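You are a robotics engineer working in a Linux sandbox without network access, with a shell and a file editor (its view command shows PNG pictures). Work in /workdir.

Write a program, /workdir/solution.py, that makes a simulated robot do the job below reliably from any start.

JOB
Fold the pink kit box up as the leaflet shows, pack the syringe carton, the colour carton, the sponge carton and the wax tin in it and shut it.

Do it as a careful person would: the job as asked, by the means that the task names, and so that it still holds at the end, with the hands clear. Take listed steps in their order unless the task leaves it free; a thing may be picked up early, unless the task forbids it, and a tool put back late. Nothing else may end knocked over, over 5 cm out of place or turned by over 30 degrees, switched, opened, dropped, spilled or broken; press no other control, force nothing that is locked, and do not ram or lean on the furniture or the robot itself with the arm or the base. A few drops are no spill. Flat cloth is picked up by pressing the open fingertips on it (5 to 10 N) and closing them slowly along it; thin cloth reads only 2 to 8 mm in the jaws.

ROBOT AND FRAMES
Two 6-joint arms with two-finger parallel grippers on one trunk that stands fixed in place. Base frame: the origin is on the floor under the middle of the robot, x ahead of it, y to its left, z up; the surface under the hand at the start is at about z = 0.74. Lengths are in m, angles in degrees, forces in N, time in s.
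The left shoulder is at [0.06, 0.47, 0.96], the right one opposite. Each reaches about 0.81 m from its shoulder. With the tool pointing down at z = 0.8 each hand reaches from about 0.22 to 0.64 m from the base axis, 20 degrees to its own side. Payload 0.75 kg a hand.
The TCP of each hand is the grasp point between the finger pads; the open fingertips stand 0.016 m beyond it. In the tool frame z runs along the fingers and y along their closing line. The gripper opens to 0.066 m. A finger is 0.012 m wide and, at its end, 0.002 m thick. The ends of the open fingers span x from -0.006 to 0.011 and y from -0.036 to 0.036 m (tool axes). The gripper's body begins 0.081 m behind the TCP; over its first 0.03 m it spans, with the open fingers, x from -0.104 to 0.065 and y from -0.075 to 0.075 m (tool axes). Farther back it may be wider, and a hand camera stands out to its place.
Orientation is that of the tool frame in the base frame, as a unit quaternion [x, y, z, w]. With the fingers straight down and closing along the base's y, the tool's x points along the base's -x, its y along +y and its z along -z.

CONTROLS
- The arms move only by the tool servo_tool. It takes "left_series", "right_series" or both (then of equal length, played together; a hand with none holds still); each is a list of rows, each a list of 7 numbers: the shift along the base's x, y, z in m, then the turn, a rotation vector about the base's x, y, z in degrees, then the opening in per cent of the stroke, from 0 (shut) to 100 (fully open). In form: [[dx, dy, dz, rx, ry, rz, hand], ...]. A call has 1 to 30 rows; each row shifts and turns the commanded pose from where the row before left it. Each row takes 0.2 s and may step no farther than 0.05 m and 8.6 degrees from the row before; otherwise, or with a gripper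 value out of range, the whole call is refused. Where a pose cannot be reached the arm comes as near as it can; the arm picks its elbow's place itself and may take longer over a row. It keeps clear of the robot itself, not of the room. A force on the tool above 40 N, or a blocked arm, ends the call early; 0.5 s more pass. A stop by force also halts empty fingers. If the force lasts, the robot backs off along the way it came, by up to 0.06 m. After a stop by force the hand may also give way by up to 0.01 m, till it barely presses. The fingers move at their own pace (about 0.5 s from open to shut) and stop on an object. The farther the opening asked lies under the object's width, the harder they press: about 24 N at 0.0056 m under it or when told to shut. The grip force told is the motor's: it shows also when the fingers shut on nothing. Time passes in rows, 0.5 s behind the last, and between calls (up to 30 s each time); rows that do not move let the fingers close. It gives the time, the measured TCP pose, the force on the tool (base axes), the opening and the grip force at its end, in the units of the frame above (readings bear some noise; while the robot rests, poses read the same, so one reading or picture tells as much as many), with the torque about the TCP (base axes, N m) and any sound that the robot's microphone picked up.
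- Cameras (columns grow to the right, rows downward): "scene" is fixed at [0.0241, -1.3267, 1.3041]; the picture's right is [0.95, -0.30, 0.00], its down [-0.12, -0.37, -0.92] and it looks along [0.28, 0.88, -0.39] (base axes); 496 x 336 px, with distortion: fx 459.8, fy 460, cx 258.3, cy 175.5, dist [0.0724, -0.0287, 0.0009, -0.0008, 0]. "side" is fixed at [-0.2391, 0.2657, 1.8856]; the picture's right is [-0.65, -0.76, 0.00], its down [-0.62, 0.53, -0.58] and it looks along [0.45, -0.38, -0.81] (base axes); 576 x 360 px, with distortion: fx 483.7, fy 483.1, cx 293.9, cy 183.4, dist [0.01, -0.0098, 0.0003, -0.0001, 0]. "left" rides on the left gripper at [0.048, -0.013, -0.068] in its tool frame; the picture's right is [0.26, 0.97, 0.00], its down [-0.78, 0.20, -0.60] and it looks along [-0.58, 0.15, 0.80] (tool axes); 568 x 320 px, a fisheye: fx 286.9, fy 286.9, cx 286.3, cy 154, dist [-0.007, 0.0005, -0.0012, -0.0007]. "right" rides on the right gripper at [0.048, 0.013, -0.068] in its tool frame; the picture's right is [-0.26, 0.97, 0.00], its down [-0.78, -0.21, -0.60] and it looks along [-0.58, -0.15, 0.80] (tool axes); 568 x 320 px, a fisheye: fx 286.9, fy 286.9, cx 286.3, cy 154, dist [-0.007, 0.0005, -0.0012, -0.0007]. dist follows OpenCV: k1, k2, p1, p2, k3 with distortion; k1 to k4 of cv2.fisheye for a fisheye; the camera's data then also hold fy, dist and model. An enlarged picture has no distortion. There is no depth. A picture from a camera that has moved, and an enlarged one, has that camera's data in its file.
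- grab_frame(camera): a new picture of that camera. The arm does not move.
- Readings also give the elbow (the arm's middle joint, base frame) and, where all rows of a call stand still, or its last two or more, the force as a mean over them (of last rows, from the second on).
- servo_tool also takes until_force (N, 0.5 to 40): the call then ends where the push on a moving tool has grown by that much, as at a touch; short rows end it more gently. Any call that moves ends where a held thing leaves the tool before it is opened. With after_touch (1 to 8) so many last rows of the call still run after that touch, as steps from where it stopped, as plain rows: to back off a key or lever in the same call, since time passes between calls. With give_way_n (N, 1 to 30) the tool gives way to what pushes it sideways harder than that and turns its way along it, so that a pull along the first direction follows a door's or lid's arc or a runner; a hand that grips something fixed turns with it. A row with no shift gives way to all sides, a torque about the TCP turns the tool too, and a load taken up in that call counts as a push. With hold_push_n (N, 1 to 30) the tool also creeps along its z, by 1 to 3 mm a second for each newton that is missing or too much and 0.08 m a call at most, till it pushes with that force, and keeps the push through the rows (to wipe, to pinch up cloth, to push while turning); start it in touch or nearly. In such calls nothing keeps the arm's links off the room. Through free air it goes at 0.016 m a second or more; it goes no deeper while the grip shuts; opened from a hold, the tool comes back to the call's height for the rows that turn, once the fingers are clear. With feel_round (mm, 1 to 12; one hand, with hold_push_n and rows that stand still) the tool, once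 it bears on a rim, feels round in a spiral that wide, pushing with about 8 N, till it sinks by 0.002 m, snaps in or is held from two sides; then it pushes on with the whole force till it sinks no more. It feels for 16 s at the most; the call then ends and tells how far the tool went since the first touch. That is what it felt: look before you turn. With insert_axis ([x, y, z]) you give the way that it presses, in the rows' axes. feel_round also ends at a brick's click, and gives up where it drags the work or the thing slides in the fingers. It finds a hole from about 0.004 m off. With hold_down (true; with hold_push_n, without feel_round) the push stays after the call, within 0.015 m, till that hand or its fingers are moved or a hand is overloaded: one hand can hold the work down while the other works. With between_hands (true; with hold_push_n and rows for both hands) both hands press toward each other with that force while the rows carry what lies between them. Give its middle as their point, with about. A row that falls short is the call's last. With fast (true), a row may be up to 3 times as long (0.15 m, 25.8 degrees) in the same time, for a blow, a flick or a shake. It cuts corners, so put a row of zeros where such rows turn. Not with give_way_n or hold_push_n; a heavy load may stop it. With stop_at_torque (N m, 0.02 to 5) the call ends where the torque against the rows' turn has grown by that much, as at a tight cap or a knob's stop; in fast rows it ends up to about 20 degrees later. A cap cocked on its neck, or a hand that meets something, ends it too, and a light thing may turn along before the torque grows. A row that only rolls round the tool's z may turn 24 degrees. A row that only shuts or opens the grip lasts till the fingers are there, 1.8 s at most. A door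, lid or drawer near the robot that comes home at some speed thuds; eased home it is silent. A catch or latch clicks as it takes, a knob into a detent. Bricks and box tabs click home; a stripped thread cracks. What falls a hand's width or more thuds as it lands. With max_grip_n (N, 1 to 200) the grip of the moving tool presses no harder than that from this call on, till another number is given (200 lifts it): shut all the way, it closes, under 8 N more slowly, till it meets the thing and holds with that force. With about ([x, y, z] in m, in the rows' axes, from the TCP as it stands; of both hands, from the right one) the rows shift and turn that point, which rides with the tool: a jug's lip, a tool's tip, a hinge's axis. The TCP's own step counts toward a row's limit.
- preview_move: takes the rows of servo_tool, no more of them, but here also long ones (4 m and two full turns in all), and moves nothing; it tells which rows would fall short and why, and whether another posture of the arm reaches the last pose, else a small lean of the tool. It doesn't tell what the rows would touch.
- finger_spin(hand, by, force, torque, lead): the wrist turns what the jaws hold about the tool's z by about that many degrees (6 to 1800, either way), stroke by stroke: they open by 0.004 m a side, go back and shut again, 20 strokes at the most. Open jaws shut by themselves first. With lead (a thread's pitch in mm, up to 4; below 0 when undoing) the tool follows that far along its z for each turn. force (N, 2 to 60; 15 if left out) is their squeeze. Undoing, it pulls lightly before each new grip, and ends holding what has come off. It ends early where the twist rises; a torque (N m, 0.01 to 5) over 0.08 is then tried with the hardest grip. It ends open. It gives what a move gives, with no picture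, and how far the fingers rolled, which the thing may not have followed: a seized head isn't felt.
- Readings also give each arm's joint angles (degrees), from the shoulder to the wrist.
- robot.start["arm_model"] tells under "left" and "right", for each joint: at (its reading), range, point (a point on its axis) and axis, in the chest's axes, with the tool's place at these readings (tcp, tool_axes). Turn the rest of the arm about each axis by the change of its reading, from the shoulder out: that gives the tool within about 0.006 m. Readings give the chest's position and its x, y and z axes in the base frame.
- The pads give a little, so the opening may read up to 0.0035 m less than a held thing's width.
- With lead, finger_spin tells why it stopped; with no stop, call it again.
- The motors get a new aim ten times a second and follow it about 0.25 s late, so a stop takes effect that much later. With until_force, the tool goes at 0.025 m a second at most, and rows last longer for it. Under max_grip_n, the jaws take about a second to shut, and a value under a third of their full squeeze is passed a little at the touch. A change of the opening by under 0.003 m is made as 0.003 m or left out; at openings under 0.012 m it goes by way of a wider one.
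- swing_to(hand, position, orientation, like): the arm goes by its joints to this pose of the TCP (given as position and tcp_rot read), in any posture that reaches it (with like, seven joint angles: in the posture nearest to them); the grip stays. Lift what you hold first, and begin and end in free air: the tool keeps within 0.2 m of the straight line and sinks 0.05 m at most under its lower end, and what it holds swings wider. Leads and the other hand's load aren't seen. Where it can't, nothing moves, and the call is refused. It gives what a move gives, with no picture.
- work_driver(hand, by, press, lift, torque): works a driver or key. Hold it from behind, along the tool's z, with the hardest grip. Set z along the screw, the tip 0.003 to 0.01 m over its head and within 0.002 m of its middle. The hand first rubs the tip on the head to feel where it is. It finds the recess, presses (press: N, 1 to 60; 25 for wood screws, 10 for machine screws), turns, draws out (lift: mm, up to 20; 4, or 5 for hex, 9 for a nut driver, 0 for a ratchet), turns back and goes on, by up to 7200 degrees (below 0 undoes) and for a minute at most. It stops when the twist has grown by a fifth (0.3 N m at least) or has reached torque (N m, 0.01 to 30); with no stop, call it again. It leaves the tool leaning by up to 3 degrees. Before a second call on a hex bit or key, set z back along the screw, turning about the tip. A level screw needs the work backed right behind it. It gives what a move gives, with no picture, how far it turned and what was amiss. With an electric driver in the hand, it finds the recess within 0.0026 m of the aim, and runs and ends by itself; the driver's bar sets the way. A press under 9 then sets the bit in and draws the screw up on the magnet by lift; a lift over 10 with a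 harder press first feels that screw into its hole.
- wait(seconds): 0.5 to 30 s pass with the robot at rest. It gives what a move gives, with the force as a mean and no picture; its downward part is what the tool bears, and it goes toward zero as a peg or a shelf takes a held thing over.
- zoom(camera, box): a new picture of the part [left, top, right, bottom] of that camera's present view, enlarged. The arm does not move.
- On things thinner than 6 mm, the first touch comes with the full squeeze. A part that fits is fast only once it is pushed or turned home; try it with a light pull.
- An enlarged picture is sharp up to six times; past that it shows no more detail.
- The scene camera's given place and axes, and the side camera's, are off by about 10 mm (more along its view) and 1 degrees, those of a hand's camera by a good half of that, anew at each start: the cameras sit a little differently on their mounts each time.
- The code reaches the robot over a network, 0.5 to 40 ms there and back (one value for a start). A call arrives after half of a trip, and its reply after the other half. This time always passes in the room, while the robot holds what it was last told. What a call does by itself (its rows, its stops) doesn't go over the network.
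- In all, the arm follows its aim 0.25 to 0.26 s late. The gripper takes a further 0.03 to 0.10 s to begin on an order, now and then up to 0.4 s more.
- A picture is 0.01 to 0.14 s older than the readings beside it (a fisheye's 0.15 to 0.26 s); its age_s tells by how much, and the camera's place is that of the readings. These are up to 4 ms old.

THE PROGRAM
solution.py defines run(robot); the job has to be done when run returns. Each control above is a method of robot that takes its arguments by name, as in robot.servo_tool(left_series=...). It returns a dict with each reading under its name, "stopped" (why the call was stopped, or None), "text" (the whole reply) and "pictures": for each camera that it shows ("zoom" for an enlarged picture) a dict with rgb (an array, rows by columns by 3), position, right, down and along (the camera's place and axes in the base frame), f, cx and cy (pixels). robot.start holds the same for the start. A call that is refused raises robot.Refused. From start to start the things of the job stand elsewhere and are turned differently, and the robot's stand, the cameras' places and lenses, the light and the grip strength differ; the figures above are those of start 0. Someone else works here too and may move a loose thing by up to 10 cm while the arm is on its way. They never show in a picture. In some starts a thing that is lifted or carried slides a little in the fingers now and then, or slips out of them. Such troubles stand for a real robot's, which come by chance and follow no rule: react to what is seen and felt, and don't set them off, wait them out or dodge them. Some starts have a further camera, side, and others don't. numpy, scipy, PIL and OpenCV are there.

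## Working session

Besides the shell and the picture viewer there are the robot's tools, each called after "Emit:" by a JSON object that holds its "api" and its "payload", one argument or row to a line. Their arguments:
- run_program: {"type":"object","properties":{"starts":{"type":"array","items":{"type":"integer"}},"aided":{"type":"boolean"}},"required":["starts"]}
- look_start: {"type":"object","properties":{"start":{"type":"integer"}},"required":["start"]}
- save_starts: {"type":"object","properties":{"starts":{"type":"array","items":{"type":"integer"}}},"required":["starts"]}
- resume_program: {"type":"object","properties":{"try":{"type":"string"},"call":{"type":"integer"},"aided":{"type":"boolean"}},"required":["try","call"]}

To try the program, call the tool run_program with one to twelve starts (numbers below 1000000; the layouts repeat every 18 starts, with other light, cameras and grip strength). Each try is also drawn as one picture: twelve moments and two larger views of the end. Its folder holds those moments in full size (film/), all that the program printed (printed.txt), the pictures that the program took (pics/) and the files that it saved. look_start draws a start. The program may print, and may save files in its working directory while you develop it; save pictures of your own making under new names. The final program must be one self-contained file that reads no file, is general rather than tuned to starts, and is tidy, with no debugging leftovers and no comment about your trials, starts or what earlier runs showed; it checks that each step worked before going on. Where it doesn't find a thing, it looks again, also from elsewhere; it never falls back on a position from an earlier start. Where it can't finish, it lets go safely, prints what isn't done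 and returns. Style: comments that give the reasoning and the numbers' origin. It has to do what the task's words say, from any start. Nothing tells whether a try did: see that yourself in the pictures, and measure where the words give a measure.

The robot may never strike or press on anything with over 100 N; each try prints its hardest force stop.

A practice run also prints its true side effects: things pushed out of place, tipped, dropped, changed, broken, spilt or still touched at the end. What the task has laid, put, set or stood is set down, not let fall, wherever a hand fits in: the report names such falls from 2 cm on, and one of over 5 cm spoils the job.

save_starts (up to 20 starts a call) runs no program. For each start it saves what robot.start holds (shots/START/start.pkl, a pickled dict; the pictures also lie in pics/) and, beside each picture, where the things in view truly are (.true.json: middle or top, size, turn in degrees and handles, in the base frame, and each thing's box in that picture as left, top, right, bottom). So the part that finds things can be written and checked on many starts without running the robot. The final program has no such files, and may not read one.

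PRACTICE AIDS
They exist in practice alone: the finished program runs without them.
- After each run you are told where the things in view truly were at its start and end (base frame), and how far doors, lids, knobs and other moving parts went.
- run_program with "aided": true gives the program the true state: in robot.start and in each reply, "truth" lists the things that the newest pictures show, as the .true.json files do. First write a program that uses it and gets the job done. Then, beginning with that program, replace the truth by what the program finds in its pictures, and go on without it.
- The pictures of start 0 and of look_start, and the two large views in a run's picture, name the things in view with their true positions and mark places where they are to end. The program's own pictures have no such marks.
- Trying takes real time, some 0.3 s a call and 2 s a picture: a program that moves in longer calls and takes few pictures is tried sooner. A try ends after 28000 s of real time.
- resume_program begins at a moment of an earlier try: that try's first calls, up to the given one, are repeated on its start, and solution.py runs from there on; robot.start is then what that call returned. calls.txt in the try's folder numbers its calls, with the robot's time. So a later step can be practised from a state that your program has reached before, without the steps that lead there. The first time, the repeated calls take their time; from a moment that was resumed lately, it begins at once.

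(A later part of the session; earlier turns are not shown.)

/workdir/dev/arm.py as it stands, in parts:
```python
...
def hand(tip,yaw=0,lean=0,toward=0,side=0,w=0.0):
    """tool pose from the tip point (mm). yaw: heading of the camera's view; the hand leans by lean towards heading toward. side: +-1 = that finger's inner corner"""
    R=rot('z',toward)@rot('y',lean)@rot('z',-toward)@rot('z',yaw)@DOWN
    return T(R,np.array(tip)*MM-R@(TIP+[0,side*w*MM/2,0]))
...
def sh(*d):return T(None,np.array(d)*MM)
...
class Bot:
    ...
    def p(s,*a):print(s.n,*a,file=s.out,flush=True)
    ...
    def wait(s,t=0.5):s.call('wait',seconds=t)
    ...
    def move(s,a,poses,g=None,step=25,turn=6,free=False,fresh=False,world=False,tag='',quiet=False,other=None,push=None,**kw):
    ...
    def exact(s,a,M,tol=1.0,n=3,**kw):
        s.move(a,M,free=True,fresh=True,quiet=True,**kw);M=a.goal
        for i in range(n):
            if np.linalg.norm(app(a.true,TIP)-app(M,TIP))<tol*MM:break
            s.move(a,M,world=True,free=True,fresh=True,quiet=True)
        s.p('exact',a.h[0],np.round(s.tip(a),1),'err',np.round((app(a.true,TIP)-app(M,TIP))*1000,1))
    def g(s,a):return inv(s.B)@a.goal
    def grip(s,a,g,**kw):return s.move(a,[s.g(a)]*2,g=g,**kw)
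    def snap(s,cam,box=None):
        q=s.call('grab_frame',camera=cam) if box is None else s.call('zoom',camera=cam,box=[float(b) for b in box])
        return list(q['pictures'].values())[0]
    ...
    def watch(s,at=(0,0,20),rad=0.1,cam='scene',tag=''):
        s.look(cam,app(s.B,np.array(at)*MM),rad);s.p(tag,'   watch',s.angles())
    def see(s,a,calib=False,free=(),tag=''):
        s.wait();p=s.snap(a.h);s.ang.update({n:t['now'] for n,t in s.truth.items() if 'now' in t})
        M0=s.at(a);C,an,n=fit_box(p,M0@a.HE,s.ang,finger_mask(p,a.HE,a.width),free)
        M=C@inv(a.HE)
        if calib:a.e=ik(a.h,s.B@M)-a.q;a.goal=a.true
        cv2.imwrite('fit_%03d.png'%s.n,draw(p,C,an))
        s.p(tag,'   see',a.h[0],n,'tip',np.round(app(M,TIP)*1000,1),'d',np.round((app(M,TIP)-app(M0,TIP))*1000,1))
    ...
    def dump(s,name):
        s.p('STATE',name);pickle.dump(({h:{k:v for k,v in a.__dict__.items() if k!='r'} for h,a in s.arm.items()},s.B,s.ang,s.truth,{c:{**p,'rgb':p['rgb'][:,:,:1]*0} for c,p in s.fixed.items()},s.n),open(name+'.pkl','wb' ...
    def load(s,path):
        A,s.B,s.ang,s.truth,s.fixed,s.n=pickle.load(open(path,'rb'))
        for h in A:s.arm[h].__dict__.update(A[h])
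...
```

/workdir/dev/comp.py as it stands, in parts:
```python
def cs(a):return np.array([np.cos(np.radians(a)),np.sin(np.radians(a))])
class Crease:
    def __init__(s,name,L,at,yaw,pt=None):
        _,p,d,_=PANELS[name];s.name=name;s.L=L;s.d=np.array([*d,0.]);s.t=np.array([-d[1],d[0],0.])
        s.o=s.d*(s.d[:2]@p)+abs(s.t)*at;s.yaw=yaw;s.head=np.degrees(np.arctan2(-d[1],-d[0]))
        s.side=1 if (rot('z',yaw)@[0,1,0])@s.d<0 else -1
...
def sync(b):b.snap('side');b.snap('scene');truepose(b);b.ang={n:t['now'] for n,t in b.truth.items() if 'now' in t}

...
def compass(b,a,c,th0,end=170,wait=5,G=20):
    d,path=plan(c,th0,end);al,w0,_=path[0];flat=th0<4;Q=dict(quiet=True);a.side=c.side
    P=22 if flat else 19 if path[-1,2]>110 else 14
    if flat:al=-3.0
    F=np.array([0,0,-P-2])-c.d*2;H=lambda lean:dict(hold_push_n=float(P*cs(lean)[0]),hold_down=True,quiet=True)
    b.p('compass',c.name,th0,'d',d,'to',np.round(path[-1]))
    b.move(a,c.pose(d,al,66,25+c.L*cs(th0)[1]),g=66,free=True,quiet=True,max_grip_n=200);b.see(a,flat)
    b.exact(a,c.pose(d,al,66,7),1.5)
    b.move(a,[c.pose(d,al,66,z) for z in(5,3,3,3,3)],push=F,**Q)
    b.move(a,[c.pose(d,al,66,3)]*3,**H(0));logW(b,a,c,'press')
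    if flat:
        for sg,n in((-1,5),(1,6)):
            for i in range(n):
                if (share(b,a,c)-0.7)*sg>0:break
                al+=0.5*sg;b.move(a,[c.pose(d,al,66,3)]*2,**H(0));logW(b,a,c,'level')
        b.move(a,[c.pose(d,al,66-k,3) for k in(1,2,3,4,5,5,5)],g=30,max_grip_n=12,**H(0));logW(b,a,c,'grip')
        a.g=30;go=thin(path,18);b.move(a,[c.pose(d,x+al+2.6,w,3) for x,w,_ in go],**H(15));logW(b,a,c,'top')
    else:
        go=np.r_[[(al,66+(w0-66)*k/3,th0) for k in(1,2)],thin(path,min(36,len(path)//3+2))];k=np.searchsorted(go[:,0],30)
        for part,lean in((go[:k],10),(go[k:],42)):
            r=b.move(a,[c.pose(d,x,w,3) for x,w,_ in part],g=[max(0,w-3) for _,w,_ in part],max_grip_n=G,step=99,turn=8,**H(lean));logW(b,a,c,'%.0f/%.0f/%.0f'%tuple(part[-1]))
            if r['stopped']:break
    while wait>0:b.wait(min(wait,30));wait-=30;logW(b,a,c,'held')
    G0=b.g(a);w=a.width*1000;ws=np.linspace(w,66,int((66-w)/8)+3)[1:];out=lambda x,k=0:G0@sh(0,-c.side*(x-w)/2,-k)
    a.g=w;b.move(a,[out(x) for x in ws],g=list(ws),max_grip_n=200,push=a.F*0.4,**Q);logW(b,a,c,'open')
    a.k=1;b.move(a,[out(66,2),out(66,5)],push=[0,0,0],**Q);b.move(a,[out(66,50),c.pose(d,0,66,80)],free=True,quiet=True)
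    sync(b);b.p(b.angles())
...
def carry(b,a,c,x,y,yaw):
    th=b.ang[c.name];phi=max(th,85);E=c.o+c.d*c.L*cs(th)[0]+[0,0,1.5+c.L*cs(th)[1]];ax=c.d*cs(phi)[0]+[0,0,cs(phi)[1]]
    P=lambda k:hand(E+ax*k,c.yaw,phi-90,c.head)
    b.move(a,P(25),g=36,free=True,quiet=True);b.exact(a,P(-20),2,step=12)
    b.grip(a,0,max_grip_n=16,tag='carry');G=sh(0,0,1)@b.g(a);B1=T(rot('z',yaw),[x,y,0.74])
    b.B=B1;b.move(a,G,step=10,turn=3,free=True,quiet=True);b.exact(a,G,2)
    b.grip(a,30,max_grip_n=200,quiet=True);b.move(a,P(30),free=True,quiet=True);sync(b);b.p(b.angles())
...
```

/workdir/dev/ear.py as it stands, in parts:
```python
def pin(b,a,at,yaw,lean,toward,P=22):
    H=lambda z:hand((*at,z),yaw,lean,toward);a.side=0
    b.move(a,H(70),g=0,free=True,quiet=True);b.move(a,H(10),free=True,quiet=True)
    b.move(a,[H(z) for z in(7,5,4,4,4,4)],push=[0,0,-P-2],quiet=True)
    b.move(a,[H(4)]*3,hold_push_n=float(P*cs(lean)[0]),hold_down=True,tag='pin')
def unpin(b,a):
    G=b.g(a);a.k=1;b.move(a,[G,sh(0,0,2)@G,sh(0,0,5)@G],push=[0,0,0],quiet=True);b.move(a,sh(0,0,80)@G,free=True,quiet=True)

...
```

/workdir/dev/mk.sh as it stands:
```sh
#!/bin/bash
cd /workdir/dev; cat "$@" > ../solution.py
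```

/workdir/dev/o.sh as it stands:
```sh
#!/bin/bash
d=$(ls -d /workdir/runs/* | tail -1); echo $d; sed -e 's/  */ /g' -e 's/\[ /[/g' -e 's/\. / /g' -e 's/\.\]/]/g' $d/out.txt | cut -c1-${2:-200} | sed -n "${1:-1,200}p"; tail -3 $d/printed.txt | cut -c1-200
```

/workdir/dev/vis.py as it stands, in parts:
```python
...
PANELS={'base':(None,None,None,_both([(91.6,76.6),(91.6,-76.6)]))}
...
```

Emit:
{"api": "resume_program", "payload": {
  "try": "031_start4",
  "call": 262,
  "aided": true
}}

```text
start 4: the program ran to its end; ended at 574 s after 105 calls; force stops 0; side effects: kit box is still touched; picture: runs/033_start4/film.png
truly, at the start (base frame, m): pink kit box middle [0.4, -0.085, 0.741], turned 175.0 degrees; syringe carton middle [0.437, 0.173, 0.749], turned -162.0 degrees; pink kit box inside top [0.4, -0.087, 0.743], turned 175.0 degrees; colour carton middle [0.324, 0.275, 0.749], turned -94.0 degrees; sponge carton middle [0.541, 0.097, 0.749], turned -90.0 degrees; wax tin middle [0.625, 0.196, 0.749], turned 97.0 degrees; pink kit box right side middle [0.285, -0.075, 0.741], turned to 0.0 degrees (shut 90.0, open 0.0); pink kit box right back ear middle [0.277, -0.174, 0.741], turned to 0.0 degrees (shut 90.0, open 0.0); pink kit box back wall middle [0.391, -0.185, 0.741], turned to -0.0 degrees (shut 90.0, open 0.0); pink kit box front wall middle [0.409, 0.014, 0.741], turned to -0.0 degrees (shut 90.0, open 0.0); pink kit box right front ear middle [0.295, 0.027, 0.741], turned to -0.0 degrees (shut 90.0, open 0.0); pink kit box wall top middle [0.412, 0.041, 0.741], turned to -0.0 degrees (shut 90.0, open 0.0); pink kit box left side middle [0.515, -0.096, 0.741], turned to 0.0 degrees (shut 90.0, open 0.0);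 pink kit box inner wall middle [0.414, 0.068, 0.741], turned to 0.0 degrees (shut 90.0, open 0.0); pink kit box right lid wing middle [0.278, -0.274, 0.741], turned to 0.0 degrees (shut 90.0, open 0.0); pink kit box lid middle [0.383, -0.28, 0.741], turned to 0.0 degrees (shut 90.0, open 0.0)
truly, at the end (base frame, m): pink kit box middle [0.41, -0.098, 0.741], turned -180.0 degrees; syringe carton middle [0.437, 0.173, 0.749], turned -162.0 degrees; pink kit box inside top [0.41, -0.1, 0.743], turned -180.0 degrees; colour carton middle [0.324, 0.275, 0.749], turned -94.0 degrees; sponge carton middle [0.541, 0.097, 0.749], turned -90.0 degrees; wax tin middle [0.625, 0.196, 0.749], turned 97.0 degrees; pink kit box back wall middle [0.411, -0.199, 0.742], turned to 0.0 degrees (shut 90.0, open 0.0); pink kit box left front ear middle [0.477, -0.021, 0.77], turned to 81.9 degrees (shut 90.0, open 0.0); pink kit box left back ear middle [0.481, -0.175, 0.769], turned to 82.1 degrees (shut 90.0, open 0.0); pink kit box right back ear middle [0.344, -0.177, 0.766], turned to 79.7 degrees (shut 90.0, open 0.0); pink kit box front wall middle [0.409, 0.002, 0.741], turned to -0.0 degrees (shut 90.0, open 0.0); pink kit box wall top middle [0.409, 0.029, 0.742], turned to 0.0 degrees (shut 90.0, open 0.0); pink kit box left side middle [0.506, -0.098, 0.765], turned to 79.6 degrees (shut 90.0, open 0.0); pink kit box right side middle [0.318, -0.099, 0.765], turned to 87.9 degrees (shut 90.0, open 0.0); pink kit box inner wall middle [0.409, 0.055, 0.742], turned to -0.0 degrees (shut 90.0, open 0.0); pink kit box right front ear middle [0.345, -0.018, 0.766], turned to 75.3 degrees (shut 90.0, open 0.0)
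truly, parts that move: pink kit box right side turns from 90 (shut) to 0 (open) degrees: 0 at the start, 0 to 90.6 on the way, 87.9 at the end; pink kit box right back ear turns from 90 (shut) to 0 (open) degrees: 0 at the start, -34.3 to 134.3 on the way, 79.7 at the end; pink kit box back wall turns from 90 (shut) to 0 (open) degrees: -0 at the start, -0 to -0 on the way, 0 at the end; pink kit box front wall turns from 90 (shut) to 0 (open) degrees: -0 at the start, -0 to 0.1 on the way, -0 at the end; pink kit box right front ear turns from 90 (shut) to 0 (open) degrees: -0 at the start, -34.2 to 126.9 on the way, 75.3 at the end; pink kit box wall top turns from 90 (shut) to 0 (open) degrees: -0 at the start, -0 to -0 on the way, 0 at the end; pink kit box left side turns from 90 (shut) to 0 (open) degrees: 0 at the start, 0 to 83.1 on the way, 79.6 at the end; pink kit box inner wall turns from 90 (shut) to 0 (open) degrees: 0 at the start, 0 to 0 on the way, -0 at the end
```

```bash
cd /workdir/dev; ./o.sh 1,80 190; ls ../runs/033_start4/pics | tail -5
```

```text
/workdir/runs/033_start4
270 see l 365 tip [-23.2 151.3 125.9] d [1.4 -0.4 2.4]
274 see l 268 tip [0.5 92.4 106.1] d [0.8 1 -0.8]
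280 pin l tip [-5.3 55.9 2.7] err [-5.3 0.9 -1.3] F [2 -6 22] w 0.0 G 22.3 
282 lbe=-11.4 lfe=-11.4 ls=83.1 rbe=-34.3 rfe=-34.2 rs=90.5 [0.411, -0.101, 0.741] -180.0 t0
286 see r 88 tip [-98.4 -98.6 72.1] d [2 -2.2 0.5]
289 swept r tip [-48.5 -98.7 10.1] err [-1.3 -1.2 -1.8] F [-2 -2 1] w 25.5 G 0.5 
291 lbe=-11.4 lfe=-11.4 ls=83.1 rbe=56.4 rfe=-34.2 rs=90.6 [0.411, -0.101, 0.741] -180.0 t0
292 swept r tip [-41 -59.6 10.1] err [7.9 -11.6 1.8] F [-0 -2 2] w 25.2 G 0.1 
294 lbe=-11.4 lfe=-11.4 ls=83.1 rbe=128.6 rfe=-34.2 rs=87.0 [0.411, -0.1, 0.741] -180.0 t0
299 lbe=-11.4 lfe=-11.4 ls=83.1 rbe=79.8 rfe=-34.2 rs=86.3 [0.411, -0.1, 0.741] -180.0 t0
303 see r 73 tip [90.3 -107.2 64.3] d [2.1 3.3 0.8]
306 swept r tip [52.1 -99.5 17.1] err [4 -1.9 3 ] F [3 -0 -2] w 26.6 G 0.0 
308 lbe=53.3 lfe=-11.4 ls=83.1 rbe=79.8 rfe=-34.2 rs=86.3 [0.411, -0.1, 0.741] -180.0 t0
309 swept r tip [48.5 -49.4 9.5] err [-1.2 -1.5 -0.6] F [-1 -1 2] w 26.6 G 0.0 
311 lbe=135.8 lfe=-11.4 ls=79.5 rbe=79.8 rfe=-34.2 rs=86.3 [0.411, -0.1, 0.741] -180.0 t0
316 lbe=82.1 lfe=-11.4 ls=78.7 rbe=79.8 rfe=-34.2 rs=86.3 [0.411, -0.1, 0.741] -180.0 t0
317 watch lbe=82.1 lfe=-11.4 ls=78.7 rbe=79.8 rfe=-34.2 rs=86.3 [0.411, -0.1, 0.741] -180.0 t0
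330 pin r tip [-2.6 -46 3 ] err [-2.6 -1 -1 ] F [3 6 19] w 0.0 G 22.7 
332 STATE s1
336 see l 248 tip [-100.9 105.5 72.6] d [1.1 0.1 0.1]
339 swept l tip [-45.2 100.3 11.5] err [-2.7 -0 -0.8] F [-3 2 0] w 25.5 G 0.9 
341 lbe=82.1 lfe=-11.4 ls=78.7 rbe=79.8 rfe=57.7 rs=89.8 [0.41, -0.098, 0.741] -179.0 t0
342 swept l tip [-33.1 49.3 9.1] err [12.1 5.5 0.5] F [0 6 4] w 25.5 G 0.1 
344 lbe=82.1 lfe=-11.4 ls=78.7 rbe=79.8 rfe=123.2 rs=88.5 [0.41, -0.098, 0.741] -179.0 t0
349 lbe=82.1 lfe=-11.4 ls=78.7 rbe=79.8 rfe=75.4 rs=87.9 [0.41, -0.098, 0.741] -179.0 t0
353 see l 260 tip [92.1 117.9 69.7] d [-1.3 2.9 2.2]
356 swept l tip [46.1 100.4 14.5] err [1.8 -0.1 0.5] F [2 -1 -1] w 26.3 G 0.9 
358 lbe=82.1 lfe=57.4 ls=82.5 rbe=79.8 rfe=75.4 rs=87.9 [0.41, -0.098, 0.741] -179.0 t0
359 swept l tip [44.4 43 8.9] err [-2.7 -0.6 -1.5] F [-4 5 4] w 25.9 G 0.1 
361 lbe=82.1 lfe=136.2 ls=79.7 rbe=79.8 rfe=75.4 rs=87.9 [0.41, -0.098, 0.741] -179.0 t0
366 lbe=82.1 lfe=81.9 ls=79.6 rbe=79.7 rfe=75.3 rs=87.9 [0.41, -0.098, 0.741] -180.0 t0
367 watch lbe=82.1 lfe=81.9 ls=79.6 rbe=79.7 rfe=75.3 rs=87.9 [0.41, -0.098, 0.741] -180.0 t0
367 STATE s2
409_side.png
410_scene.json
410_scene.png
411_zoom.json
411_zoom.png
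```

View /workdir/runs/033_start4/pics/411_zoom.png

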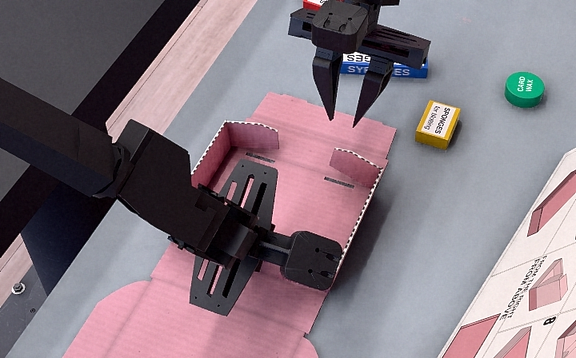

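```bash
cd /workdir; ls start0/pics; ls v
```

```text
000_left.json
000_left.png
000_right.json
000_right.png
000_scene.json
000_scene.png
000_side.json
000_side.png
a.png
b.png
m.png
scenes0.png
scenes1.png
```

```bash
cd /workdir/dev; python3 - <<'E'
import re
s=open('comp.py').read()
s=s.replace("_,p,d,_=PANELS[name];s.name=name;","_,p,d,_=PANELS[name];p=pt or p;s.name=name;")
s=s.replace("g=[max(0,w-3) for","g=[max(0,w-1.5) for")
open('comp.py','w').write(s)
E
cat > e23.py <<'E'
def st(b,t=''):
    b.snap('side');b.snap('left');A={n:x['now'] for n,x in b.truth.items() if 'now' in x}
    b.p(t,'a',[A.get(n) for n in('front wall','wall top','inner wall')],'ears',[round(A[n]) for n in('left front ear','right front ear','left side','right side')],b.truth['pink kit box']['centre'],b.truth['pink kit box'].get('tilt'),'R',np.round(b.R.force),b.r.get('sound',''))
def main(b):
    b.load('/workdir/runs/033_start4/s2.pkl');R,L=b.R,b.L
    unpin(b,R);b.move(L,hand((0,200,130),-90,20,90),free=True,quiet=True)
    b.move(R,hand((0,-45,120),-90,0),free=True,quiet=True)
    carry(b,R,Crease('right side',46.7,0,-90),0.35,-0.06,0)
    b.move(R,hand((0,-120,130),0,20,-90),free=True,quiet=True)
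    b.move(L,hand((0,160,110),0,0,90),free=True,quiet=True);b.see(L,True)
    compass(b,L,Crease('inner wall',47.9,0,0,(0,126.5)),0)
    P=lambda v,z,lean:hand((0,v,z),0,lean,90,1,66);L.side=1
    b.move(L,P(185,50,45),g=66,free=True,quiet=True);b.see(L,True)
    pin(b,R,(0,5),0,42,-90,26);sync(b);b.dump('s1')
    b.exact(L,P(183,4,45))
    for v,z,l in[(170,4,45),(160,7,45),(140,22,45),(112,28,48)]+[(76.6+41*cs(a)[0]+1.5*cs(a)[1],1.5+41*cs(a)[1]-1.5*cs(a)[0],l) for a,l in((50,52),(65,56),(80,58),(92,58))]:
        b.move(L,P(v,z,l),step=6,tag='push');st(b)
    b.watch((0,70,40),0.15,'scene');b.wait(20);b.move(L,[b.g(L)]*2,tag='held');st(b)
    b.move(L,[P(100,36,55),P(125,30,50),P(170,70,45)],step=10,tag='back');st(b);b.dump('s2')
E
./mk.sh base.py vis.py arm.py comp.py ear.py e23.py
```

```text
(no output)
```

Emit:
{"api": "resume_program", "payload": {
  "try": "033_start4",
  "call": 367,
  "aided": true
}}

```text
start 4: the program ran to its end; ended at 693 s after 107 calls; force stops 0; side effects: kit box is still touched; picture: runs/034_start4/film.png
truly, at the start (base frame, m): pink kit box middle [0.4, -0.085, 0.741], turned 175.0 degrees; syringe carton middle [0.437, 0.173, 0.749], turned -162.0 degrees; pink kit box inside top [0.4, -0.087, 0.743], turned 175.0 degrees; colour carton middle [0.324, 0.275, 0.749], turned -94.0 degrees; sponge carton middle [0.541, 0.097, 0.749], turned -90.0 degrees; wax tin middle [0.625, 0.196, 0.749], turned 97.0 degrees; pink kit box right side middle [0.285, -0.075, 0.741], turned to 0.0 degrees (shut 90.0, open 0.0); pink kit box right back ear middle [0.277, -0.174, 0.741], turned to 0.0 degrees (shut 90.0, open 0.0); pink kit box back wall middle [0.391, -0.185, 0.741], turned to -0.0 degrees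 (shut 90.0, open 0.0); pink kit box front wall middle [0.409, 0.014, 0.741], turned to -0.0 degrees (shut 90.0, open 0.0); pink kit box right front ear middle [0.295, 0.027, 0.741], turned to -0.0 degrees (shut 90.0, open 0.0); pink kit box wall top middle [0.412, 0.041, 0.741], turned to -0.0 degrees (shut 90.0, open 0.0); pink kit box left side middle [0.515, -0.096, 0.741], turned to 0.0 degrees (shut 90.0, open 0.0); pink kit box inner wall middle [0.414, 0.068, 0.741], turned to 0.0 degrees (shut 90.0, open 0.0); pink kit box right lid wing middle [0.278, -0.274, 0.741], turned to 0.0 degrees (shut 90.0, open 0.0); pink kit box lid middle [0.383, -0.28, 0.741], turned to 0.0 degrees (shut 90.0, open 0.0)
truly, at the end (base frame, m): pink kit box middle [0.35, -0.063, 0.741], turned 180.0 degrees; syringe carton middle [0.437, 0.173, 0.749], turned -162.0 degrees; pink kit box inside top [0.35, -0.064, 0.743], turned 180.0 degrees; colour carton middle [0.324, 0.275, 0.749], turned -94.0 degrees; sponge carton middle [0.541, 0.097, 0.749], turned -90.0 degrees; wax tin middle [0.625, 0.196, 0.749], turned 97.0 degrees; pink kit box inner wall middle [0.35, 0.065, 0.799], turned to 9.7 degrees (shut 90.0, open 0.0); pink kit box wall top middle [0.35, 0.05, 0.777], turned to 4.1 degrees (shut 90.0, open 0.0); pink kit box back wall middle [0.349, -0.163, 0.741], turned to 0.0 degrees (shut 90.0, open 0.0); pink kit box left side middle [0.446, -0.063, 0.765], turned to 79.1 degrees (shut 90.0, open 0.0); pink kit box left back ear middle [0.42, -0.14, 0.769], turned to 82.0 degrees (shut 90.0, open 0.0); pink kit box right side middle [0.254, -0.062, 0.765], turned to 80.4 degrees (shut 90.0, open 0.0); pink kit box right back ear middle [0.28, -0.14, 0.769], turned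 to 79.7 degrees (shut 90.0, open 0.0); pink kit box front wall middle [0.35, 0.031, 0.758], turned to 44.1 degrees (shut 90.0, open 0.0); pink kit box left front ear middle [0.417, 0.015, 0.77], turned to 81.9 degrees (shut 90.0, open 0.0); pink kit box right front ear middle [0.282, 0.017, 0.769], turned to 77.1 degrees (shut 90.0, open 0.0)
truly, parts that move: pink kit box right side turns from 90 (shut) to 0 (open) degrees: 0 at the start, 0 to 90.6 on the way, 80.4 at the end; pink kit box right back ear turns from 90 (shut) to 0 (open) degrees: 0 at the start, -34.3 to 134.3 on the way, 79.7 at the end; pink kit box back wall turns from 90 (shut) to 0 (open) degrees: -0 at the start, -0.8 to 0.2 on the way, 0 at the end; pink kit box front wall turns from 90 (shut) to 0 (open) degrees: -0 at the start, -0.1 to 78.5 on the way, 44.1 at the end; pink kit box right front ear turns from 90 (shut) to 0 (open) degrees: -0 at the start, -34.2 to 126.9 on the way, 77.1 at the end; pink kit box wall top turns from 90 (shut) to 0 (open) degrees: -0 at the start, -0 to 15.1 on the way, 4.1 at the end; pink kit box left side turns from 90 (shut) to 0 (open) degrees: 0 at the start, 0 to 83.1 on the way, 79.1 at the end; pink kit box inner wall turns from 90 (shut) to 0 (open) degrees: 0 at the start, 0 to 22.3 on the way, 9.7 at the end
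```

```bash
cd /workdir/dev; ./o.sh 1,80 170
```

```text
/workdir/runs/034_start4
380 exact r [-91.6 -1 27.8] err [1 -1 -0.4]
381 carry r tip [-91.2 -0.7 28.1] err [1.4 -0.7 -0.1] F [-1 -1 1] w 16.3 G 0.1 
385 exact r [-92 0.3 28.8] err [0.5 0.3 -0.3]
390 lbe=82.0 lfe=81.9 ls=79.6 rbe=79.7 rfe=75.3 rs=87.5 [0.35, -0.062, 0.742] 180.0 t0
396 see l 90 tip [1.1 162.5 109.7] d [2.6 1.2 -1 ]
396 compass inner wall 0 d 13.0 to [27 58 37]
400 see l 74 tip [-1.8 147.6 25.9] d [-0.4 -1.2 2 ]
404 exact l [0.1 146.6 5.4] err [0.1 0.2 0.2]
407 press th -0.0 [350 -62 742] needle [-11.9 3.9] pen [53.9 0.6] F [-6 -4 21] sh 0.23 w 65.9 G 0.1 
409 level th -0.0 [350 -62 742] needle [-11.8 3.9] pen [54 0.7] F [-2 -3 18] sh 1.10 w 65.9 G 0.5 
411 grip th -0.0 [350 -60 742] needle [-10.8 3.8] pen [48.4 1.3] F [-0 -1 21] sh 1.05 w 59.2 G 10.2 
413 top th 22.1 [350 -60 742] needle [-11.4 3.8] pen [39.2 29.2] F [8 3 29] sh 0.89 w 56.6 G 9.7 
415 held th 22.3 [350 -60 742] needle [-11.2 4 ] pen [39 29.2] F [7 3 28] sh 0.91 w 56.2 G 12.2 
417 open th 7.5 [350 -61 742] needle [-12.2 3.6] pen [45.7 33.3] F [-3 -0 9] sh 0.69 w 65.1 G 0.0 
422 iw=7.5 lbe=82.0 lfe=81.8 ls=79.6 rbe=79.7 rfe=75.2 rs=87.5 wt=2.1 [0.35, -0.061, 0.742] 180.0 t0
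426 see l 159 tip [-3.2 159.5 71.9] d [-1 -1.8 -2.1]
432 pin r tip [-2.4 5.8 5 ] err [-2.4 0.8 1 ] F [4 8 24] w 0.0 G 22.7 
434 STATE s1
442 exact l [-2.1 159.8 26.4] err [-2.1 0.1 -1 ]
443 push l tip [-1.2 147.7 24.8] err [-1.2 1 -2.5] F [0 2 1] w 65.9 G 0.0 
445 a [0.0, 2.1, 7.5] ears [82, 75, 80, 88] [0.35, -0.061, 0.741] 0 R [2 5 29] 
446 push l tip [0.5 140 27.5] err [0.5 3.3 -2.8] F [-1 3 0] w 65.9 G 0.0 
448 a [2.1, 3.8, 9.1] ears [82, 75, 80, 88] [0.35, -0.061, 0.741] 0 R [2 6 29] 
449 push l tip [2.4 120.1 42 ] err [2.4 3.4 -3.3] F [-1 2 -2] w 65.9 G 0.0 
451 a [11.4, 9.9, 15.2] ears [82, 75, 80, 88] [0.35, -0.061, 0.741] 0 R [3 4 29] 
452 push l tip [5.5 99.8 44.7] err [5.5 9.9 -7.8] F [-2 7 1] w 65.9 G 0.4 
454 a [25.4, 7.4, 10.9] ears [82, 76, 80, 86] [0.35, -0.061, 0.741] 0 R [1 4 30] 
455 push l tip [5.9 91.6 50.8] err [5.9 7.8 -7.1] F [-0 3 -0] w 65.9 G 0.0 
457 a [36.1, 4.2, 9.7] ears [82, 77, 80, 84] [0.35, -0.061, 0.741] 0 R [3 4 29] 
458 push l tip [6.5 84.7 58.4] err [6.5 7.8 -7 ] F [-0 4 1] w 65.9 G 0.1 
460 a [49.6, 4.2, 9.7] ears [82, 80, 80, 81] [0.35, -0.061, 0.741] 0 R [3 5 28] 
461 push l tip [7 76 62.1] err [7 8.3 -7.5] F [-0 7 2] w 65.9 G 0.0 
463 a [62.6, 4.1, 9.7] ears [83, 83, 79, 80] [0.35, -0.061, 0.741] 0 R [4 6 28] 
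464 push l tip [7.3 67 63.7] err [7.3 7.8 -6.8] F [-2 7 2] w 65.9 G 0.1 
466 a [75.9, 4.1, 9.7] ears [86, 86, 79, 80] [0.35, -0.061, 0.741] 0 R [3 6 27] 
467 watch fw=75.9 iw=9.7 lbe=82.0 lfe=86.1 ls=79.1 rbe=79.7 rfe=86.4 rs=80.4 wt=4.1 [0.35, -0.061, 0.741] 180.0 t0
469 held l tip [6.4 64.1 63.7] err [6.4 4.9 -6.8] F [0 4 1] w 65.9 G 0.1 
471 a [78.5, 4.1, 9.7] ears [87, 87, 79, 80] [0.35, -0.062, 0.741] 0 R [3 4 28] 
472 back l tip [1.3 144.2 94.2] err [1.3 -2.5 0.9] F [1 -2 -1] w 65.9 G 0.0 
474 a [44.1, 4.1, 9.7] ears [82, 77, 79, 80] [0.35, -0.063, 0.741] 0 R [2 4 27] 
474 STATE s2
```

```bash
cd /workdir/dev
cat > front.py <<'E'
def st(b,t=''):
    b.snap('side');b.snap('left');A={n:x['now'] for n,x in b.truth.items() if 'now' in x}
    b.p(t,'a',[A.get(n) for n in('front wall','wall top','inner wall')],'ears',[round(A[n]) for n in('left front ear','right front ear','left side','right side')],b.truth['pink kit box']['centre'],b.truth['pink kit box'].get('tilt'),'R',np.round(b.R.force))
def two(up,lo):
    d=np.array(lo,float)-up;w=np.linalg.norm(d);return hand((0,*up),0,np.degrees(np.arctan2(-d[1],d[0])),90,-1,w),w
def onwall(a1,x,s=34):return np.array([76.6,1.5])+47.1*cs(a1)+6.7*cs(a1+x/2)+s*cs(a1+x)+1.5*cs(a1+x-90)
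E
cat > e24.py <<'E'
def main(b):
    b.load('/workdir/runs/034_start4/s2.pkl');R,L=b.R,b.L
    unpin(b,R);pin(b,R,(0,-30),0,42,-90,22);sync(b);L.side=-1
    S=[]
    for a1,x,lean,w,f in[(25,20,50,15,0),(46,16,50,15,1),(60,22,50,25,3),(72,32,52,38,4),(80,45,54,48,5),(84,60,52,50,6)]:
        up=onwall(a1,x);S.append((*two(up,up+w*cs(-lean)),f*cs(a1+x+90)))
    for a1,x,lo,f in[(86,75,(81,35),7),(87,90,(80,33),8),(88,105,(79,30),8),(89,120,(78,27),8),(90,135,(78,24),7),(90,150,(78,20),5),(90,165,(78,17),3),(90,180,(78,15.5),1)]:
        S.append((*two(onwall(a1,x),lo),(0,-f)))
    b.move(L,S[0][0],g=15,free=True,quiet=True)
    for M,w,f in S[1:]:
        b.move(L,M,g=[w-1.5],step=6,turn=4,push=[0,*f],tag='roll');st(b)
    b.watch((0,70,40),0.12,'scene');b.dump('s1')
    b.grip(L,0,tag='pinch');b.wait(2);st(b);b.watch((0,70,40),0.12,'side');b.dump('s2')
    b.grip(L,25,tag='open');b.wait(1);st(b);b.watch((0,70,40),0.12,'side')
E
./mk.sh base.py vis.py arm.py comp.py ear.py front.py e24.py
```

```text
(no output)
```

Emit:
{"api": "resume_program", "payload": {
  "try": "034_start4",
  "call": 474,
  "aided": true
}}

```text
start 4: the program ran to its end; ended at 729 s after 63 calls; force stops 0; side effects: kit box is still touched; kit box inner is still touched; picture: runs/035_start4/film.png
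truly, at the start (base frame, m): pink kit box middle [0.4, -0.085, 0.741], turned 175.0 degrees; syringe carton middle [0.437, 0.173, 0.749], turned -162.0 degrees; pink kit box inside top [0.4, -0.087, 0.743], turned 175.0 degrees; colour carton middle [0.324, 0.275, 0.749], turned -94.0 degrees; sponge carton middle [0.541, 0.097, 0.749], turned -90.0 degrees; wax tin middle [0.625, 0.196, 0.749], turned 97.0 degrees; pink kit box right side middle [0.285, -0.075, 0.741], turned to 0.0 degrees (shut 90.0, open 0.0); pink kit box right back ear middle [0.277, -0.174, 0.741], turned to 0.0 degrees (shut 90.0, open 0.0); pink kit box back wall middle [0.391, -0.185, 0.741], turned to -0.0 degrees (shut 90.0, open 0.0); pink kit box front wall middle [0.409, 0.014, 0.741], turned to -0.0 degrees (shut 90.0, open 0.0); pink kit box right front ear middle [0.295, 0.027, 0.741], turned to -0.0 degrees (shut 90.0, open 0.0); pink kit box wall top middle [0.412, 0.041, 0.741], turned to -0.0 degrees (shut 90.0, open 0.0); pink kit box left side middle [0.515, -0.096, 0.741], turned to 0.0 degrees (shut 90.0, open 0.0); pink kit box inner wall middle [0.414, 0.068, 0.741], turned to 0.0 degrees (shut 90.0, open 0.0); pink kit box right lid wing middle [0.278, -0.274, 0.741], turned to 0.0 degrees (shut 90.0, open 0.0); pink kit box lid middle [0.383, -0.28, 0.741], turned to 0.0 degrees (shut 90.0, open 0.0)
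truly, at the end (base frame, m): pink kit box middle [0.35, -0.065, 0.741], turned 180.0 degrees; syringe carton middle [0.437, 0.173, 0.749], turned -162.0 degrees; pink kit box inside top [0.35, -0.066, 0.743], turned 180.0 degrees; colour carton middle [0.324, 0.275, 0.749], turned -94.0 degrees; sponge carton middle [0.541, 0.097, 0.749], turned -90.0 degrees; wax tin middle [0.625, 0.196, 0.749], turned 97.0 degrees; pink kit box inner wall middle [0.35, 0.0, 0.771], turned to 112.6 degrees (shut 90.0, open 0.0); pink kit box front wall middle [0.35, 0.012, 0.765], turned to 89.2 degrees (shut 90.0, open 0.0); pink kit box wall top middle [0.35, 0.01, 0.791], turned to 50.4 degrees (shut 90.0, open 0.0); pink kit box back wall middle [0.349, -0.165, 0.741], turned to 0.0 degrees (shut 90.0, open 0.0); pink kit box left front ear middle [0.414, 0.008, 0.766], turned to 89.5 degrees (shut 90.0, open 0.0); pink kit box right front ear middle [0.287, 0.009, 0.766], turned to 89.5 degrees (shut 90.0, open 0.0); pink kit box left back ear middle [0.415, -0.142, 0.766], turned to 82.0 degrees (shut 90.0, open 0.0); pink kit box right back ear middle [0.283, -0.142, 0.766], turned to 79.7 degrees (shut 90.0, open 0.0); pink kit box left side middle [0.442, -0.065, 0.765], turned to 87.7 degrees (shut 90.0, open 0.0); pink kit box right side middle [0.257, -0.064, 0.765], turned to 87.8 degrees (shut 90.0, open 0.0)
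truly, parts that move: pink kit box right side turns from 90 (shut) to 0 (open) degrees: 0 at the start, 0 to 87.9 on the way, 87.8 at the end; pink kit box right back ear turns from 90 (shut) to 0 (open) degrees: 0 at the start, 0 to 79.7 on the way, 79.7 at the end; pink kit box back wall turns from 90 (shut) to 0 (open) degrees: -0 at the start, -0.8 to 0.2 on the way, 0 at the end; pink kit box front wall turns from 90 (shut) to 0 (open) degrees: -0 at the start, -0.1 to 93.2 on the way, 89.2 at the end; pink kit box right front ear turns from 90 (shut) to 0 (open) degrees: -0 at the start, -0 to 106.9 on the way, 89.5 at the end; pink kit box wall top turns from 90 (shut) to 0 (open) degrees: -0 at the start, -0 to 58.6 on the way, 50.4 at the end; pink kit box left side turns from 90 (shut) to 0 (open) degrees: 0 at the start, 0 to 87.8 on the way, 87.7 at the end; pink kit box inner wall turns from 90 (shut) to 0 (open) degrees: 0 at the start, 0 to 121.8 on the way, 112.6 at the end
```

```bash
cd /workdir/dev; ./o.sh 1,80 150
```

```text
/workdir/runs/035_start4
483 pin r tip [4.4 -31.3 4.8] err [4.4 -1.3 0.8] F [6 9 22] w 0.0 G 22.7 
488 roll l tip [0.7 133.9 65.4] err [0.7 -1.5 1 ] F [-1 1 -2] w 15.2 G 0.0 
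490 a [49.3, 4.1, 9.7] ears [82, 78, 79, 80] [0.35, -0.063, 0.741] 0 R [3 4 27]
491 roll l tip [0.3 112.7 75 ] err [0.3 -3.9 2.4] F [-1 2 1] w 23.7 G 0.1 
493 a [65.6, 5.3, 10.3] ears [83, 84, 79, 79] [0.35, -0.063, 0.741] 0 R [3 6 25]
494 roll l tip [-3.4 93.1 70.2] err [-3.4 -3.2 -1.1] F [-0 2 1] w 36.6 G 0.2 
496 a [79.8, 6.6, 11.6] ears [87, 87, 79, 79] [0.35, -0.063, 0.741] 0 R [4 3 25]
497 roll l tip [-3.5 78.8 59.8] err [-3.5 -0.4 -4 ] F [-1 3 2] w 46.6 G 0.2 
499 a [90.8, 8.8, 13.5] ears [92, 91, 79, 79] [0.35, -0.063, 0.741] 0 R [3 4 26]
500 roll l tip [-3.3 67.4 52.2] err [-3.3 -0.2 -3.8] F [-2 4 6] w 50.0 G 0.9 
502 a [93.2, 20.9, 22.2] ears [106, 107, 79, 79] [0.35, -0.063, 0.741] 0 R [3 4 25]
503 roll l tip [-4.3 63.1 45.9] err [-4.3 0.3 -4.9] F [-1 0 6] w 47.7 G 2.1 
505 a [92.5, 42.5, 22.7] ears [103, 103, 79, 79] [0.35, -0.063, 0.741] 0 R [4 6 24]
506 roll l tip [-5 63.2 40.1] err [-5 2.9 -4.8] F [-5 6 14] w 45.1 G 0.8 
508 a [92.1, 34.7, 53.4] ears [102, 101, 80, 80] [0.35, -0.064, 0.741] 0 R [4 5 25]
509 roll l tip [-5.1 63 41.6] err [-5.1 3.7 3.3] F [-10 16 24] w 41.4 G 0.2 
511 a [92.2, 35.1, 57.0] ears [102, 101, 81, 81] [0.35, -0.064, 0.741] 0 R [4 4 25]
512 roll l tip [-3.7 58.3 42.7] err [-3.7 -1.4 10.8] F [-9 14 26] w 35.9 G 0.0 
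514 a [92.0, 34.5, 61.7] ears [101, 101, 82, 82] [0.35, -0.064, 0.741] 0 R [3 4 26]
515 roll l tip [-4.2 59.2 41.4] err [-4.2 -2.4 15.3] F [-10 16 28] w 32.6 G 1.9 
517 a [91.4, 25.7, 78.9] ears [99, 98, 82, 82] [0.35, -0.064, 0.741] 0 R [5 4 24]
518 roll l tip [-4 64.6 19.1] err [-4 -0.3 -1.7] F [-1 4 10] w 24.4 G 4.2 
520 a [90.2, 42.4, 108.6] ears [91, 91, 86, 86] [0.35, -0.064, 0.741] 0 R [4 5 25]
521 roll l tip [-4.1 67.2 17.3] err [-4.1 -1.6 0.3] F [-3 5 8] w 18.5 G 12.5 
523 a [89.5, 46.6, 114.6] ears [90, 90, 87, 87] [0.35, -0.064, 0.741] 0 R [4 7 24]
524 roll l tip [-4 71.8 16 ] err [-4 -1.4 0.9] F [-3 4 6] w 10.0 G 14.1 
526 a [90.6, 55.9, 121.7] ears [90, 90, 88, 88] [0.35, -0.064, 0.741] 0 R [3 4 26]
527 watch fw=90.6 iw=121.7 lbe=82.0 lfe=90.0 ls=87.6 rbe=79.7 rfe=90.0 rs=87.6 wt=56.0 [0.35, -0.064, 0.741] 180.0 t0
527 STATE s1
528 pinch l tip [-4 72.1 15.8] err [-4 -1.1 0.7] F [-4 6 8] w 8.9 G 27.1 
531 a [90.6, 58.6, 120.7] ears [90, 90, 88, 88] [0.35, -0.065, 0.741] 0 R [4 5 24]
532 watch fw=90.6 iw=120.7 lbe=82.0 lfe=90.0 ls=87.8 rbe=79.7 rfe=90.0 rs=87.8 wt=58.6 [0.35, -0.065, 0.741] 180.0 t0
532 STATE s2
533 open l tip [-2.7 69.2 13.3] err [-2.7 -4 -1.8] F [1 -3 2] w 25.2 G 0.3 
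536 a [89.2, 50.4, 112.6] ears [90, 90, 88, 88] [0.35, -0.065, 0.741] 0 R [1 5 25]
537 watch fw=89.2 iw=112.6 lbe=82.0 lfe=89.5 ls=87.7 rbe=79.7 rfe=89.5 rs=87.8 wt=50.4 [0.35, -0.065, 0.741] 180.0 t0
```

```bash
cd /workdir/dev
cat > e25.py <<'E'
def main(b):
    b.load('/workdir/runs/034_start4/s2.pkl');R,L=b.R,b.L
    unpin(b,R);pin(b,R,(0,-30),0,42,-90,22);sync(b);L.side=-1
    S=[]
    for a1,x,s,lean,w,f in[(30,16,38,50,15,0),(60,15,38,50,15,2),(80,18,38,50,25,3),(89,28,38,52,38,4),(89,45,38,54,48,5),(86,60,37,50,52,6)]:
        up=onwall(a1,x,s);S.append((*two(up,up+w*cs(-lean)),f*cs(a1+x+90)))
    for a1,x,s,lo,f in[(83,78,35,(83,35),6),(83,95,34,(82,33),7),(84,110,33,(81,30),7),(86,125,33,(80,27),7),(88,140,33,(79,23),6),(90,153,33,(78,20),5),(90,167,33,(78,17),4),(90,180,33,(78,15.5),4)]:
        S.append((*two(onwall(a1,x,s),lo),(0,-f)))
    b.move(L,S[0][0],g=15,free=True,quiet=True)
    for M,w,f in S[1:]:
        b.move(L,M,g=[w-1.5],step=6,turn=4,push=[0,*f],tag='roll');st(b)
    b.dump('s1')
    b.grip(L,0,tag='pinch');b.wait(2);st(b);b.watch((0,70,40),0.12,'side')
    b.move(L,[sh(0,0,-3)@b.g(L)]*3,push=[0,0,-16],tag='drag');st(b);b.dump('s2')
    b.move(L,[b.g(L)]*3,g=40,push=[0,0,0],tag='open');b.wait(1);st(b);b.watch((0,70,40),0.12,'side')
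E
./mk.sh base.py vis.py arm.py comp.py ear.py front.py e25.py
```

```text
(no output)
```

Emit:
{"api": "resume_program", "payload": {
  "try": "034_start4",
  "call": 474,
  "aided": true
}}

```text
start 4: the program ran to its end; ended at 735 s after 65 calls; force stops 0; side effects: kit box is still touched; kit box inner is still touched; picture: runs/036_start4/film.png
truly, at the start (base frame, m): pink kit box middle [0.4, -0.085, 0.741], turned 175.0 degrees; syringe carton middle [0.437, 0.173, 0.749], turned -162.0 degrees; pink kit box inside top [0.4, -0.087, 0.743], turned 175.0 degrees; colour carton middle [0.324, 0.275, 0.749], turned -94.0 degrees; sponge carton middle [0.541, 0.097, 0.749], turned -90.0 degrees; wax tin middle [0.625, 0.196, 0.749], turned 97.0 degrees; pink kit box right side middle [0.285, -0.075, 0.741], turned to 0.0 degrees (shut 90.0, open 0.0); pink kit box right back ear middle [0.277, -0.174, 0.741], turned to 0.0 degrees (shut 90.0, open 0.0); pink kit box back wall middle [0.391, -0.185, 0.741], turned to -0.0 degrees (shut 90.0, open 0.0); pink kit box front wall middle [0.409, 0.014, 0.741], turned to -0.0 degrees (shut 90.0, open 0.0); pink kit box right front ear middle [0.295, 0.027, 0.741], turned to -0.0 degrees (shut 90.0, open 0.0); pink kit box wall top middle [0.412, 0.041, 0.741], turned to -0.0 degrees (shut 90.0, open 0.0); pink kit box left side middle [0.515, -0.096, 0.741], turned to 0.0 degrees (shut 90.0, open 0.0); pink kit box inner wall middle [0.414, 0.068, 0.741], turned to 0.0 degrees (shut 90.0, open 0.0); pink kit box right lid wing middle [0.278, -0.274, 0.741], turned to 0.0 degrees (shut 90.0, open 0.0); pink kit box lid middle [0.383, -0.28, 0.741], turned to 0.0 degrees (shut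 90.0, open 0.0)
truly, at the end (base frame, m): pink kit box middle [0.35, -0.064, 0.741], turned 180.0 degrees; syringe carton middle [0.437, 0.173, 0.749], turned -162.0 degrees; pink kit box inside top [0.35, -0.066, 0.743], turned 180.0 degrees; colour carton middle [0.324, 0.275, 0.749], turned -94.0 degrees; sponge carton middle [0.541, 0.097, 0.749], turned -90.0 degrees; wax tin middle [0.625, 0.196, 0.749], turned 97.0 degrees; pink kit box front wall middle [0.35, 0.013, 0.765], turned to 89.1 degrees (shut 90.0, open 0.0); pink kit box inner wall middle [0.35, 0.0, 0.771], turned to 112.7 degrees (shut 90.0, open 0.0); pink kit box wall top middle [0.35, 0.01, 0.791], turned to 48.4 degrees (shut 90.0, open 0.0); pink kit box back wall middle [0.349, -0.165, 0.741], turned to 0.0 degrees (shut 90.0, open 0.0); pink kit box right front ear middle [0.287, 0.01, 0.766], turned to 89.5 degrees (shut 90.0, open 0.0); pink kit box left front ear middle [0.413, 0.009, 0.766], turned to 89.5 degrees (shut 90.0, open 0.0); pink kit box left back ear middle [0.415, -0.142, 0.766], turned to 82.0 degrees (shut 90.0, open 0.0); pink kit box right back ear middle [0.283, -0.142, 0.766], turned to 79.7 degrees (shut 90.0, open 0.0); pink kit box left side middle [0.442, -0.065, 0.765], turned to 87.7 degrees (shut 90.0, open 0.0); pink kit box right side middle [0.257, -0.064, 0.765], turned to 87.8 degrees (shut 90.0, open 0.0)
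truly, parts that move: pink kit box right side turns from 90 (shut) to 0 (open) degrees: 0 at the start, 0 to 87.8 on the way, 87.8 at the end; pink kit box right back ear turns from 90 (shut) to 0 (open) degrees: 0 at the start, 0 to 79.7 on the way, 79.7 at the end; pink kit box back wall turns from 90 (shut) to 0 (open) degrees: -0 at the start, -0 to -0 on the way, 0 at the end; pink kit box front wall turns from 90 (shut) to 0 (open) degrees: -0 at the start, -0 to 91.7 on the way, 89.1 at the end; pink kit box right front ear turns from 90 (shut) to 0 (open) degrees: -0 at the start, -0 to 97.7 on the way, 89.5 at the end; pink kit box wall top turns from 90 (shut) to 0 (open) degrees: -0 at the start, -0 to 59.5 on the way, 48.4 at the end; pink kit box left side turns from 90 (shut) to 0 (open) degrees: 0 at the start, 0 to 87.8 on the way, 87.7 at the end; pink kit box inner wall turns from 90 (shut) to 0 (open) degrees: 0 at the start, 0 to 123.9 on the way, 112.7 at the end
```

```bash
cd /workdir/dev; ./o.sh 1,80 150
```

```text
/workdir/runs/036_start4
483 pin r tip [3 -30.9 4.8] err [3 -0.9 0.8] F [3 5 25] w 0.0 G 22.7 
488 roll l tip [-0.2 116.8 80.1] err [-0.2 -2 1 ] F [1 -0 -3] w 15.2 G 0.0 
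490 a [62.5, 4.7, 9.8] ears [82, 83, 79, 79] [0.35, -0.063, 0.741] 0 R [2 4 26]
491 roll l tip [-1.3 87.6 81.1] err [-1.3 -1.5 -1.7] F [-2 3 1] w 23.7 G 0.1 
493 a [80.1, 7.0, 12.0] ears [87, 87, 79, 79] [0.35, -0.063, 0.741] 0 R [1 4 25]
494 roll l tip [-2.6 71.4 72.5] err [-2.6 -0.3 -2.2] F [-0 4 0] w 36.3 G 0.0 
496 a [90.8, 9.6, 14.5] ears [92, 92, 79, 79] [0.35, -0.064, 0.741] 0 R [2 5 25]
497 roll l tip [-2.1 61.5 63.7] err [-2.1 -2.2 -0.1] F [-1 3 6] w 46.6 G 2.4 
499 a [91.2, 17.3, 22.8] ears [94, 95, 79, 79] [0.35, -0.064, 0.741] 0 R [3 5 24]
500 roll l tip [-2.6 60.8 54.9] err [-2.6 -3 -1.6] F [-1 0 7] w 51.4 G 2.1 
502 a [91.7, 24.3, 26.0] ears [97, 98, 79, 79] [0.35, -0.064, 0.741] 0 R [3 5 25]
503 roll l tip [-3.3 63 51.6] err [-3.3 -1.6 0.8] F [-1 -1 5] w 46.6 G 1.9 
505 a [91.5, 32.5, 26.5] ears [96, 97, 79, 79] [0.35, -0.064, 0.741] 0 R [3 5 25]
506 roll l tip [-4.1 64.4 37.6] err [-4.1 1.3 -6.9] F [-1 -1 8] w 44.8 G 2.0 
508 a [88.0, 36.8, 60.4] ears [91, 91, 81, 81] [0.35, -0.064, 0.741] 0 R [2 5 26]
509 roll l tip [-4.5 62.9 33.8] err [-4.5 0.3 -4.3] F [-1 0 9] w 39.2 G 1.7 
511 a [90.9, 31.0, 79.6] ears [93, 93, 82, 82] [0.35, -0.064, 0.741] 0 R [2 7 24]
512 roll l tip [-4 61.3 30.1] err [-4 -1.3 -1.6] F [-1 3 12] w 34.4 G 1.3 
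514 a [90.8, 30.9, 91.8] ears [93, 93, 83, 83] [0.35, -0.064, 0.741] 0 R [1 6 25]
515 roll l tip [-3.7 63.6 27.3] err [-3.7 -0.3 2 ] F [1 -2 2] w 35.9 G 1.5 stopped in row 2 (left hand): the held thing left the tool; the comman
517 a [88.5, 30.1, 103.1] ears [89, 89, 84, 84] [0.35, -0.064, 0.741] 0 R [1 4 30]
518 roll l tip [-4.3 67.3 25.7] err [-4.3 1.4 5 ] F [-2 3 5] w 19.2 G 18.5 stopped in row 2 (left hand): the held thing left the tool; the comman
520 a [89.0, 33.4, 111.0] ears [90, 89, 86, 86] [0.35, -0.064, 0.741] 0 R [2 3 26]
521 roll l tip [-2.9 68.4 21.7] err [-2.9 -1.1 4.4] F [-1 2 5] w 16.3 G 6.8 stopped in row 2 (left hand): the held thing left the tool; the comman
523 a [90.5, 37.9, 122.7] ears [90, 90, 87, 87] [0.35, -0.064, 0.741] 0 R [0 2 28]
524 roll l tip [-2.9 70.2 21.2] err [-2.9 -3 5.6] F [-4 1 12] w 12.6 G 17.8 
526 a [90.5, 45.2, 123.9] ears [90, 90, 87, 87] [0.35, -0.064, 0.741] 0 R [3 8 23]
526 STATE s1
527 pinch l tip [-2.6 71.9 19.5] err [-2.6 -1.3 4 ] F [-5 4 12] w 8.5 G 25.0 
530 a [90.6, 58.6, 120.7] ears [90, 90, 88, 88] [0.35, -0.064, 0.741] 0 R [2 5 26]
531 watch fw=90.6 iw=120.7 lbe=82.0 lfe=90.0 ls=87.7 rbe=79.7 rfe=90.0 rs=87.7 wt=58.6 [0.35, -0.064, 0.741] 180.0 t0
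532 drag l tip [-2.5 71.8 19 ] err [-2.5 -1.4 6.5] F [-4 5 30] w 8.1 G 23.9 
534 a [90.5, 59.5, 119.9] ears [90, 90, 88, 88] [0.35, -0.064, 0.741] 0 R [3 4 24]
534 STATE s2
535 open l tip [-5.1 75.6 0.6] err [-5.1 2.4 -12 ] F [-1 -2 0] w 40.3 G 1.0 
538 a [89.1, 48.5, 112.7] ears [90, 90, 88, 88] [0.35, -0.064, 0.741] 0 R [3 6 24]
539 watch fw=89.1 iw=112.7 lbe=82.0 lfe=89.5 ls=87.7 rbe=79.7 rfe=89.5 rs=87.8 wt=48.4 [0.35, -0.064, 0.741] 180.0 t0
```

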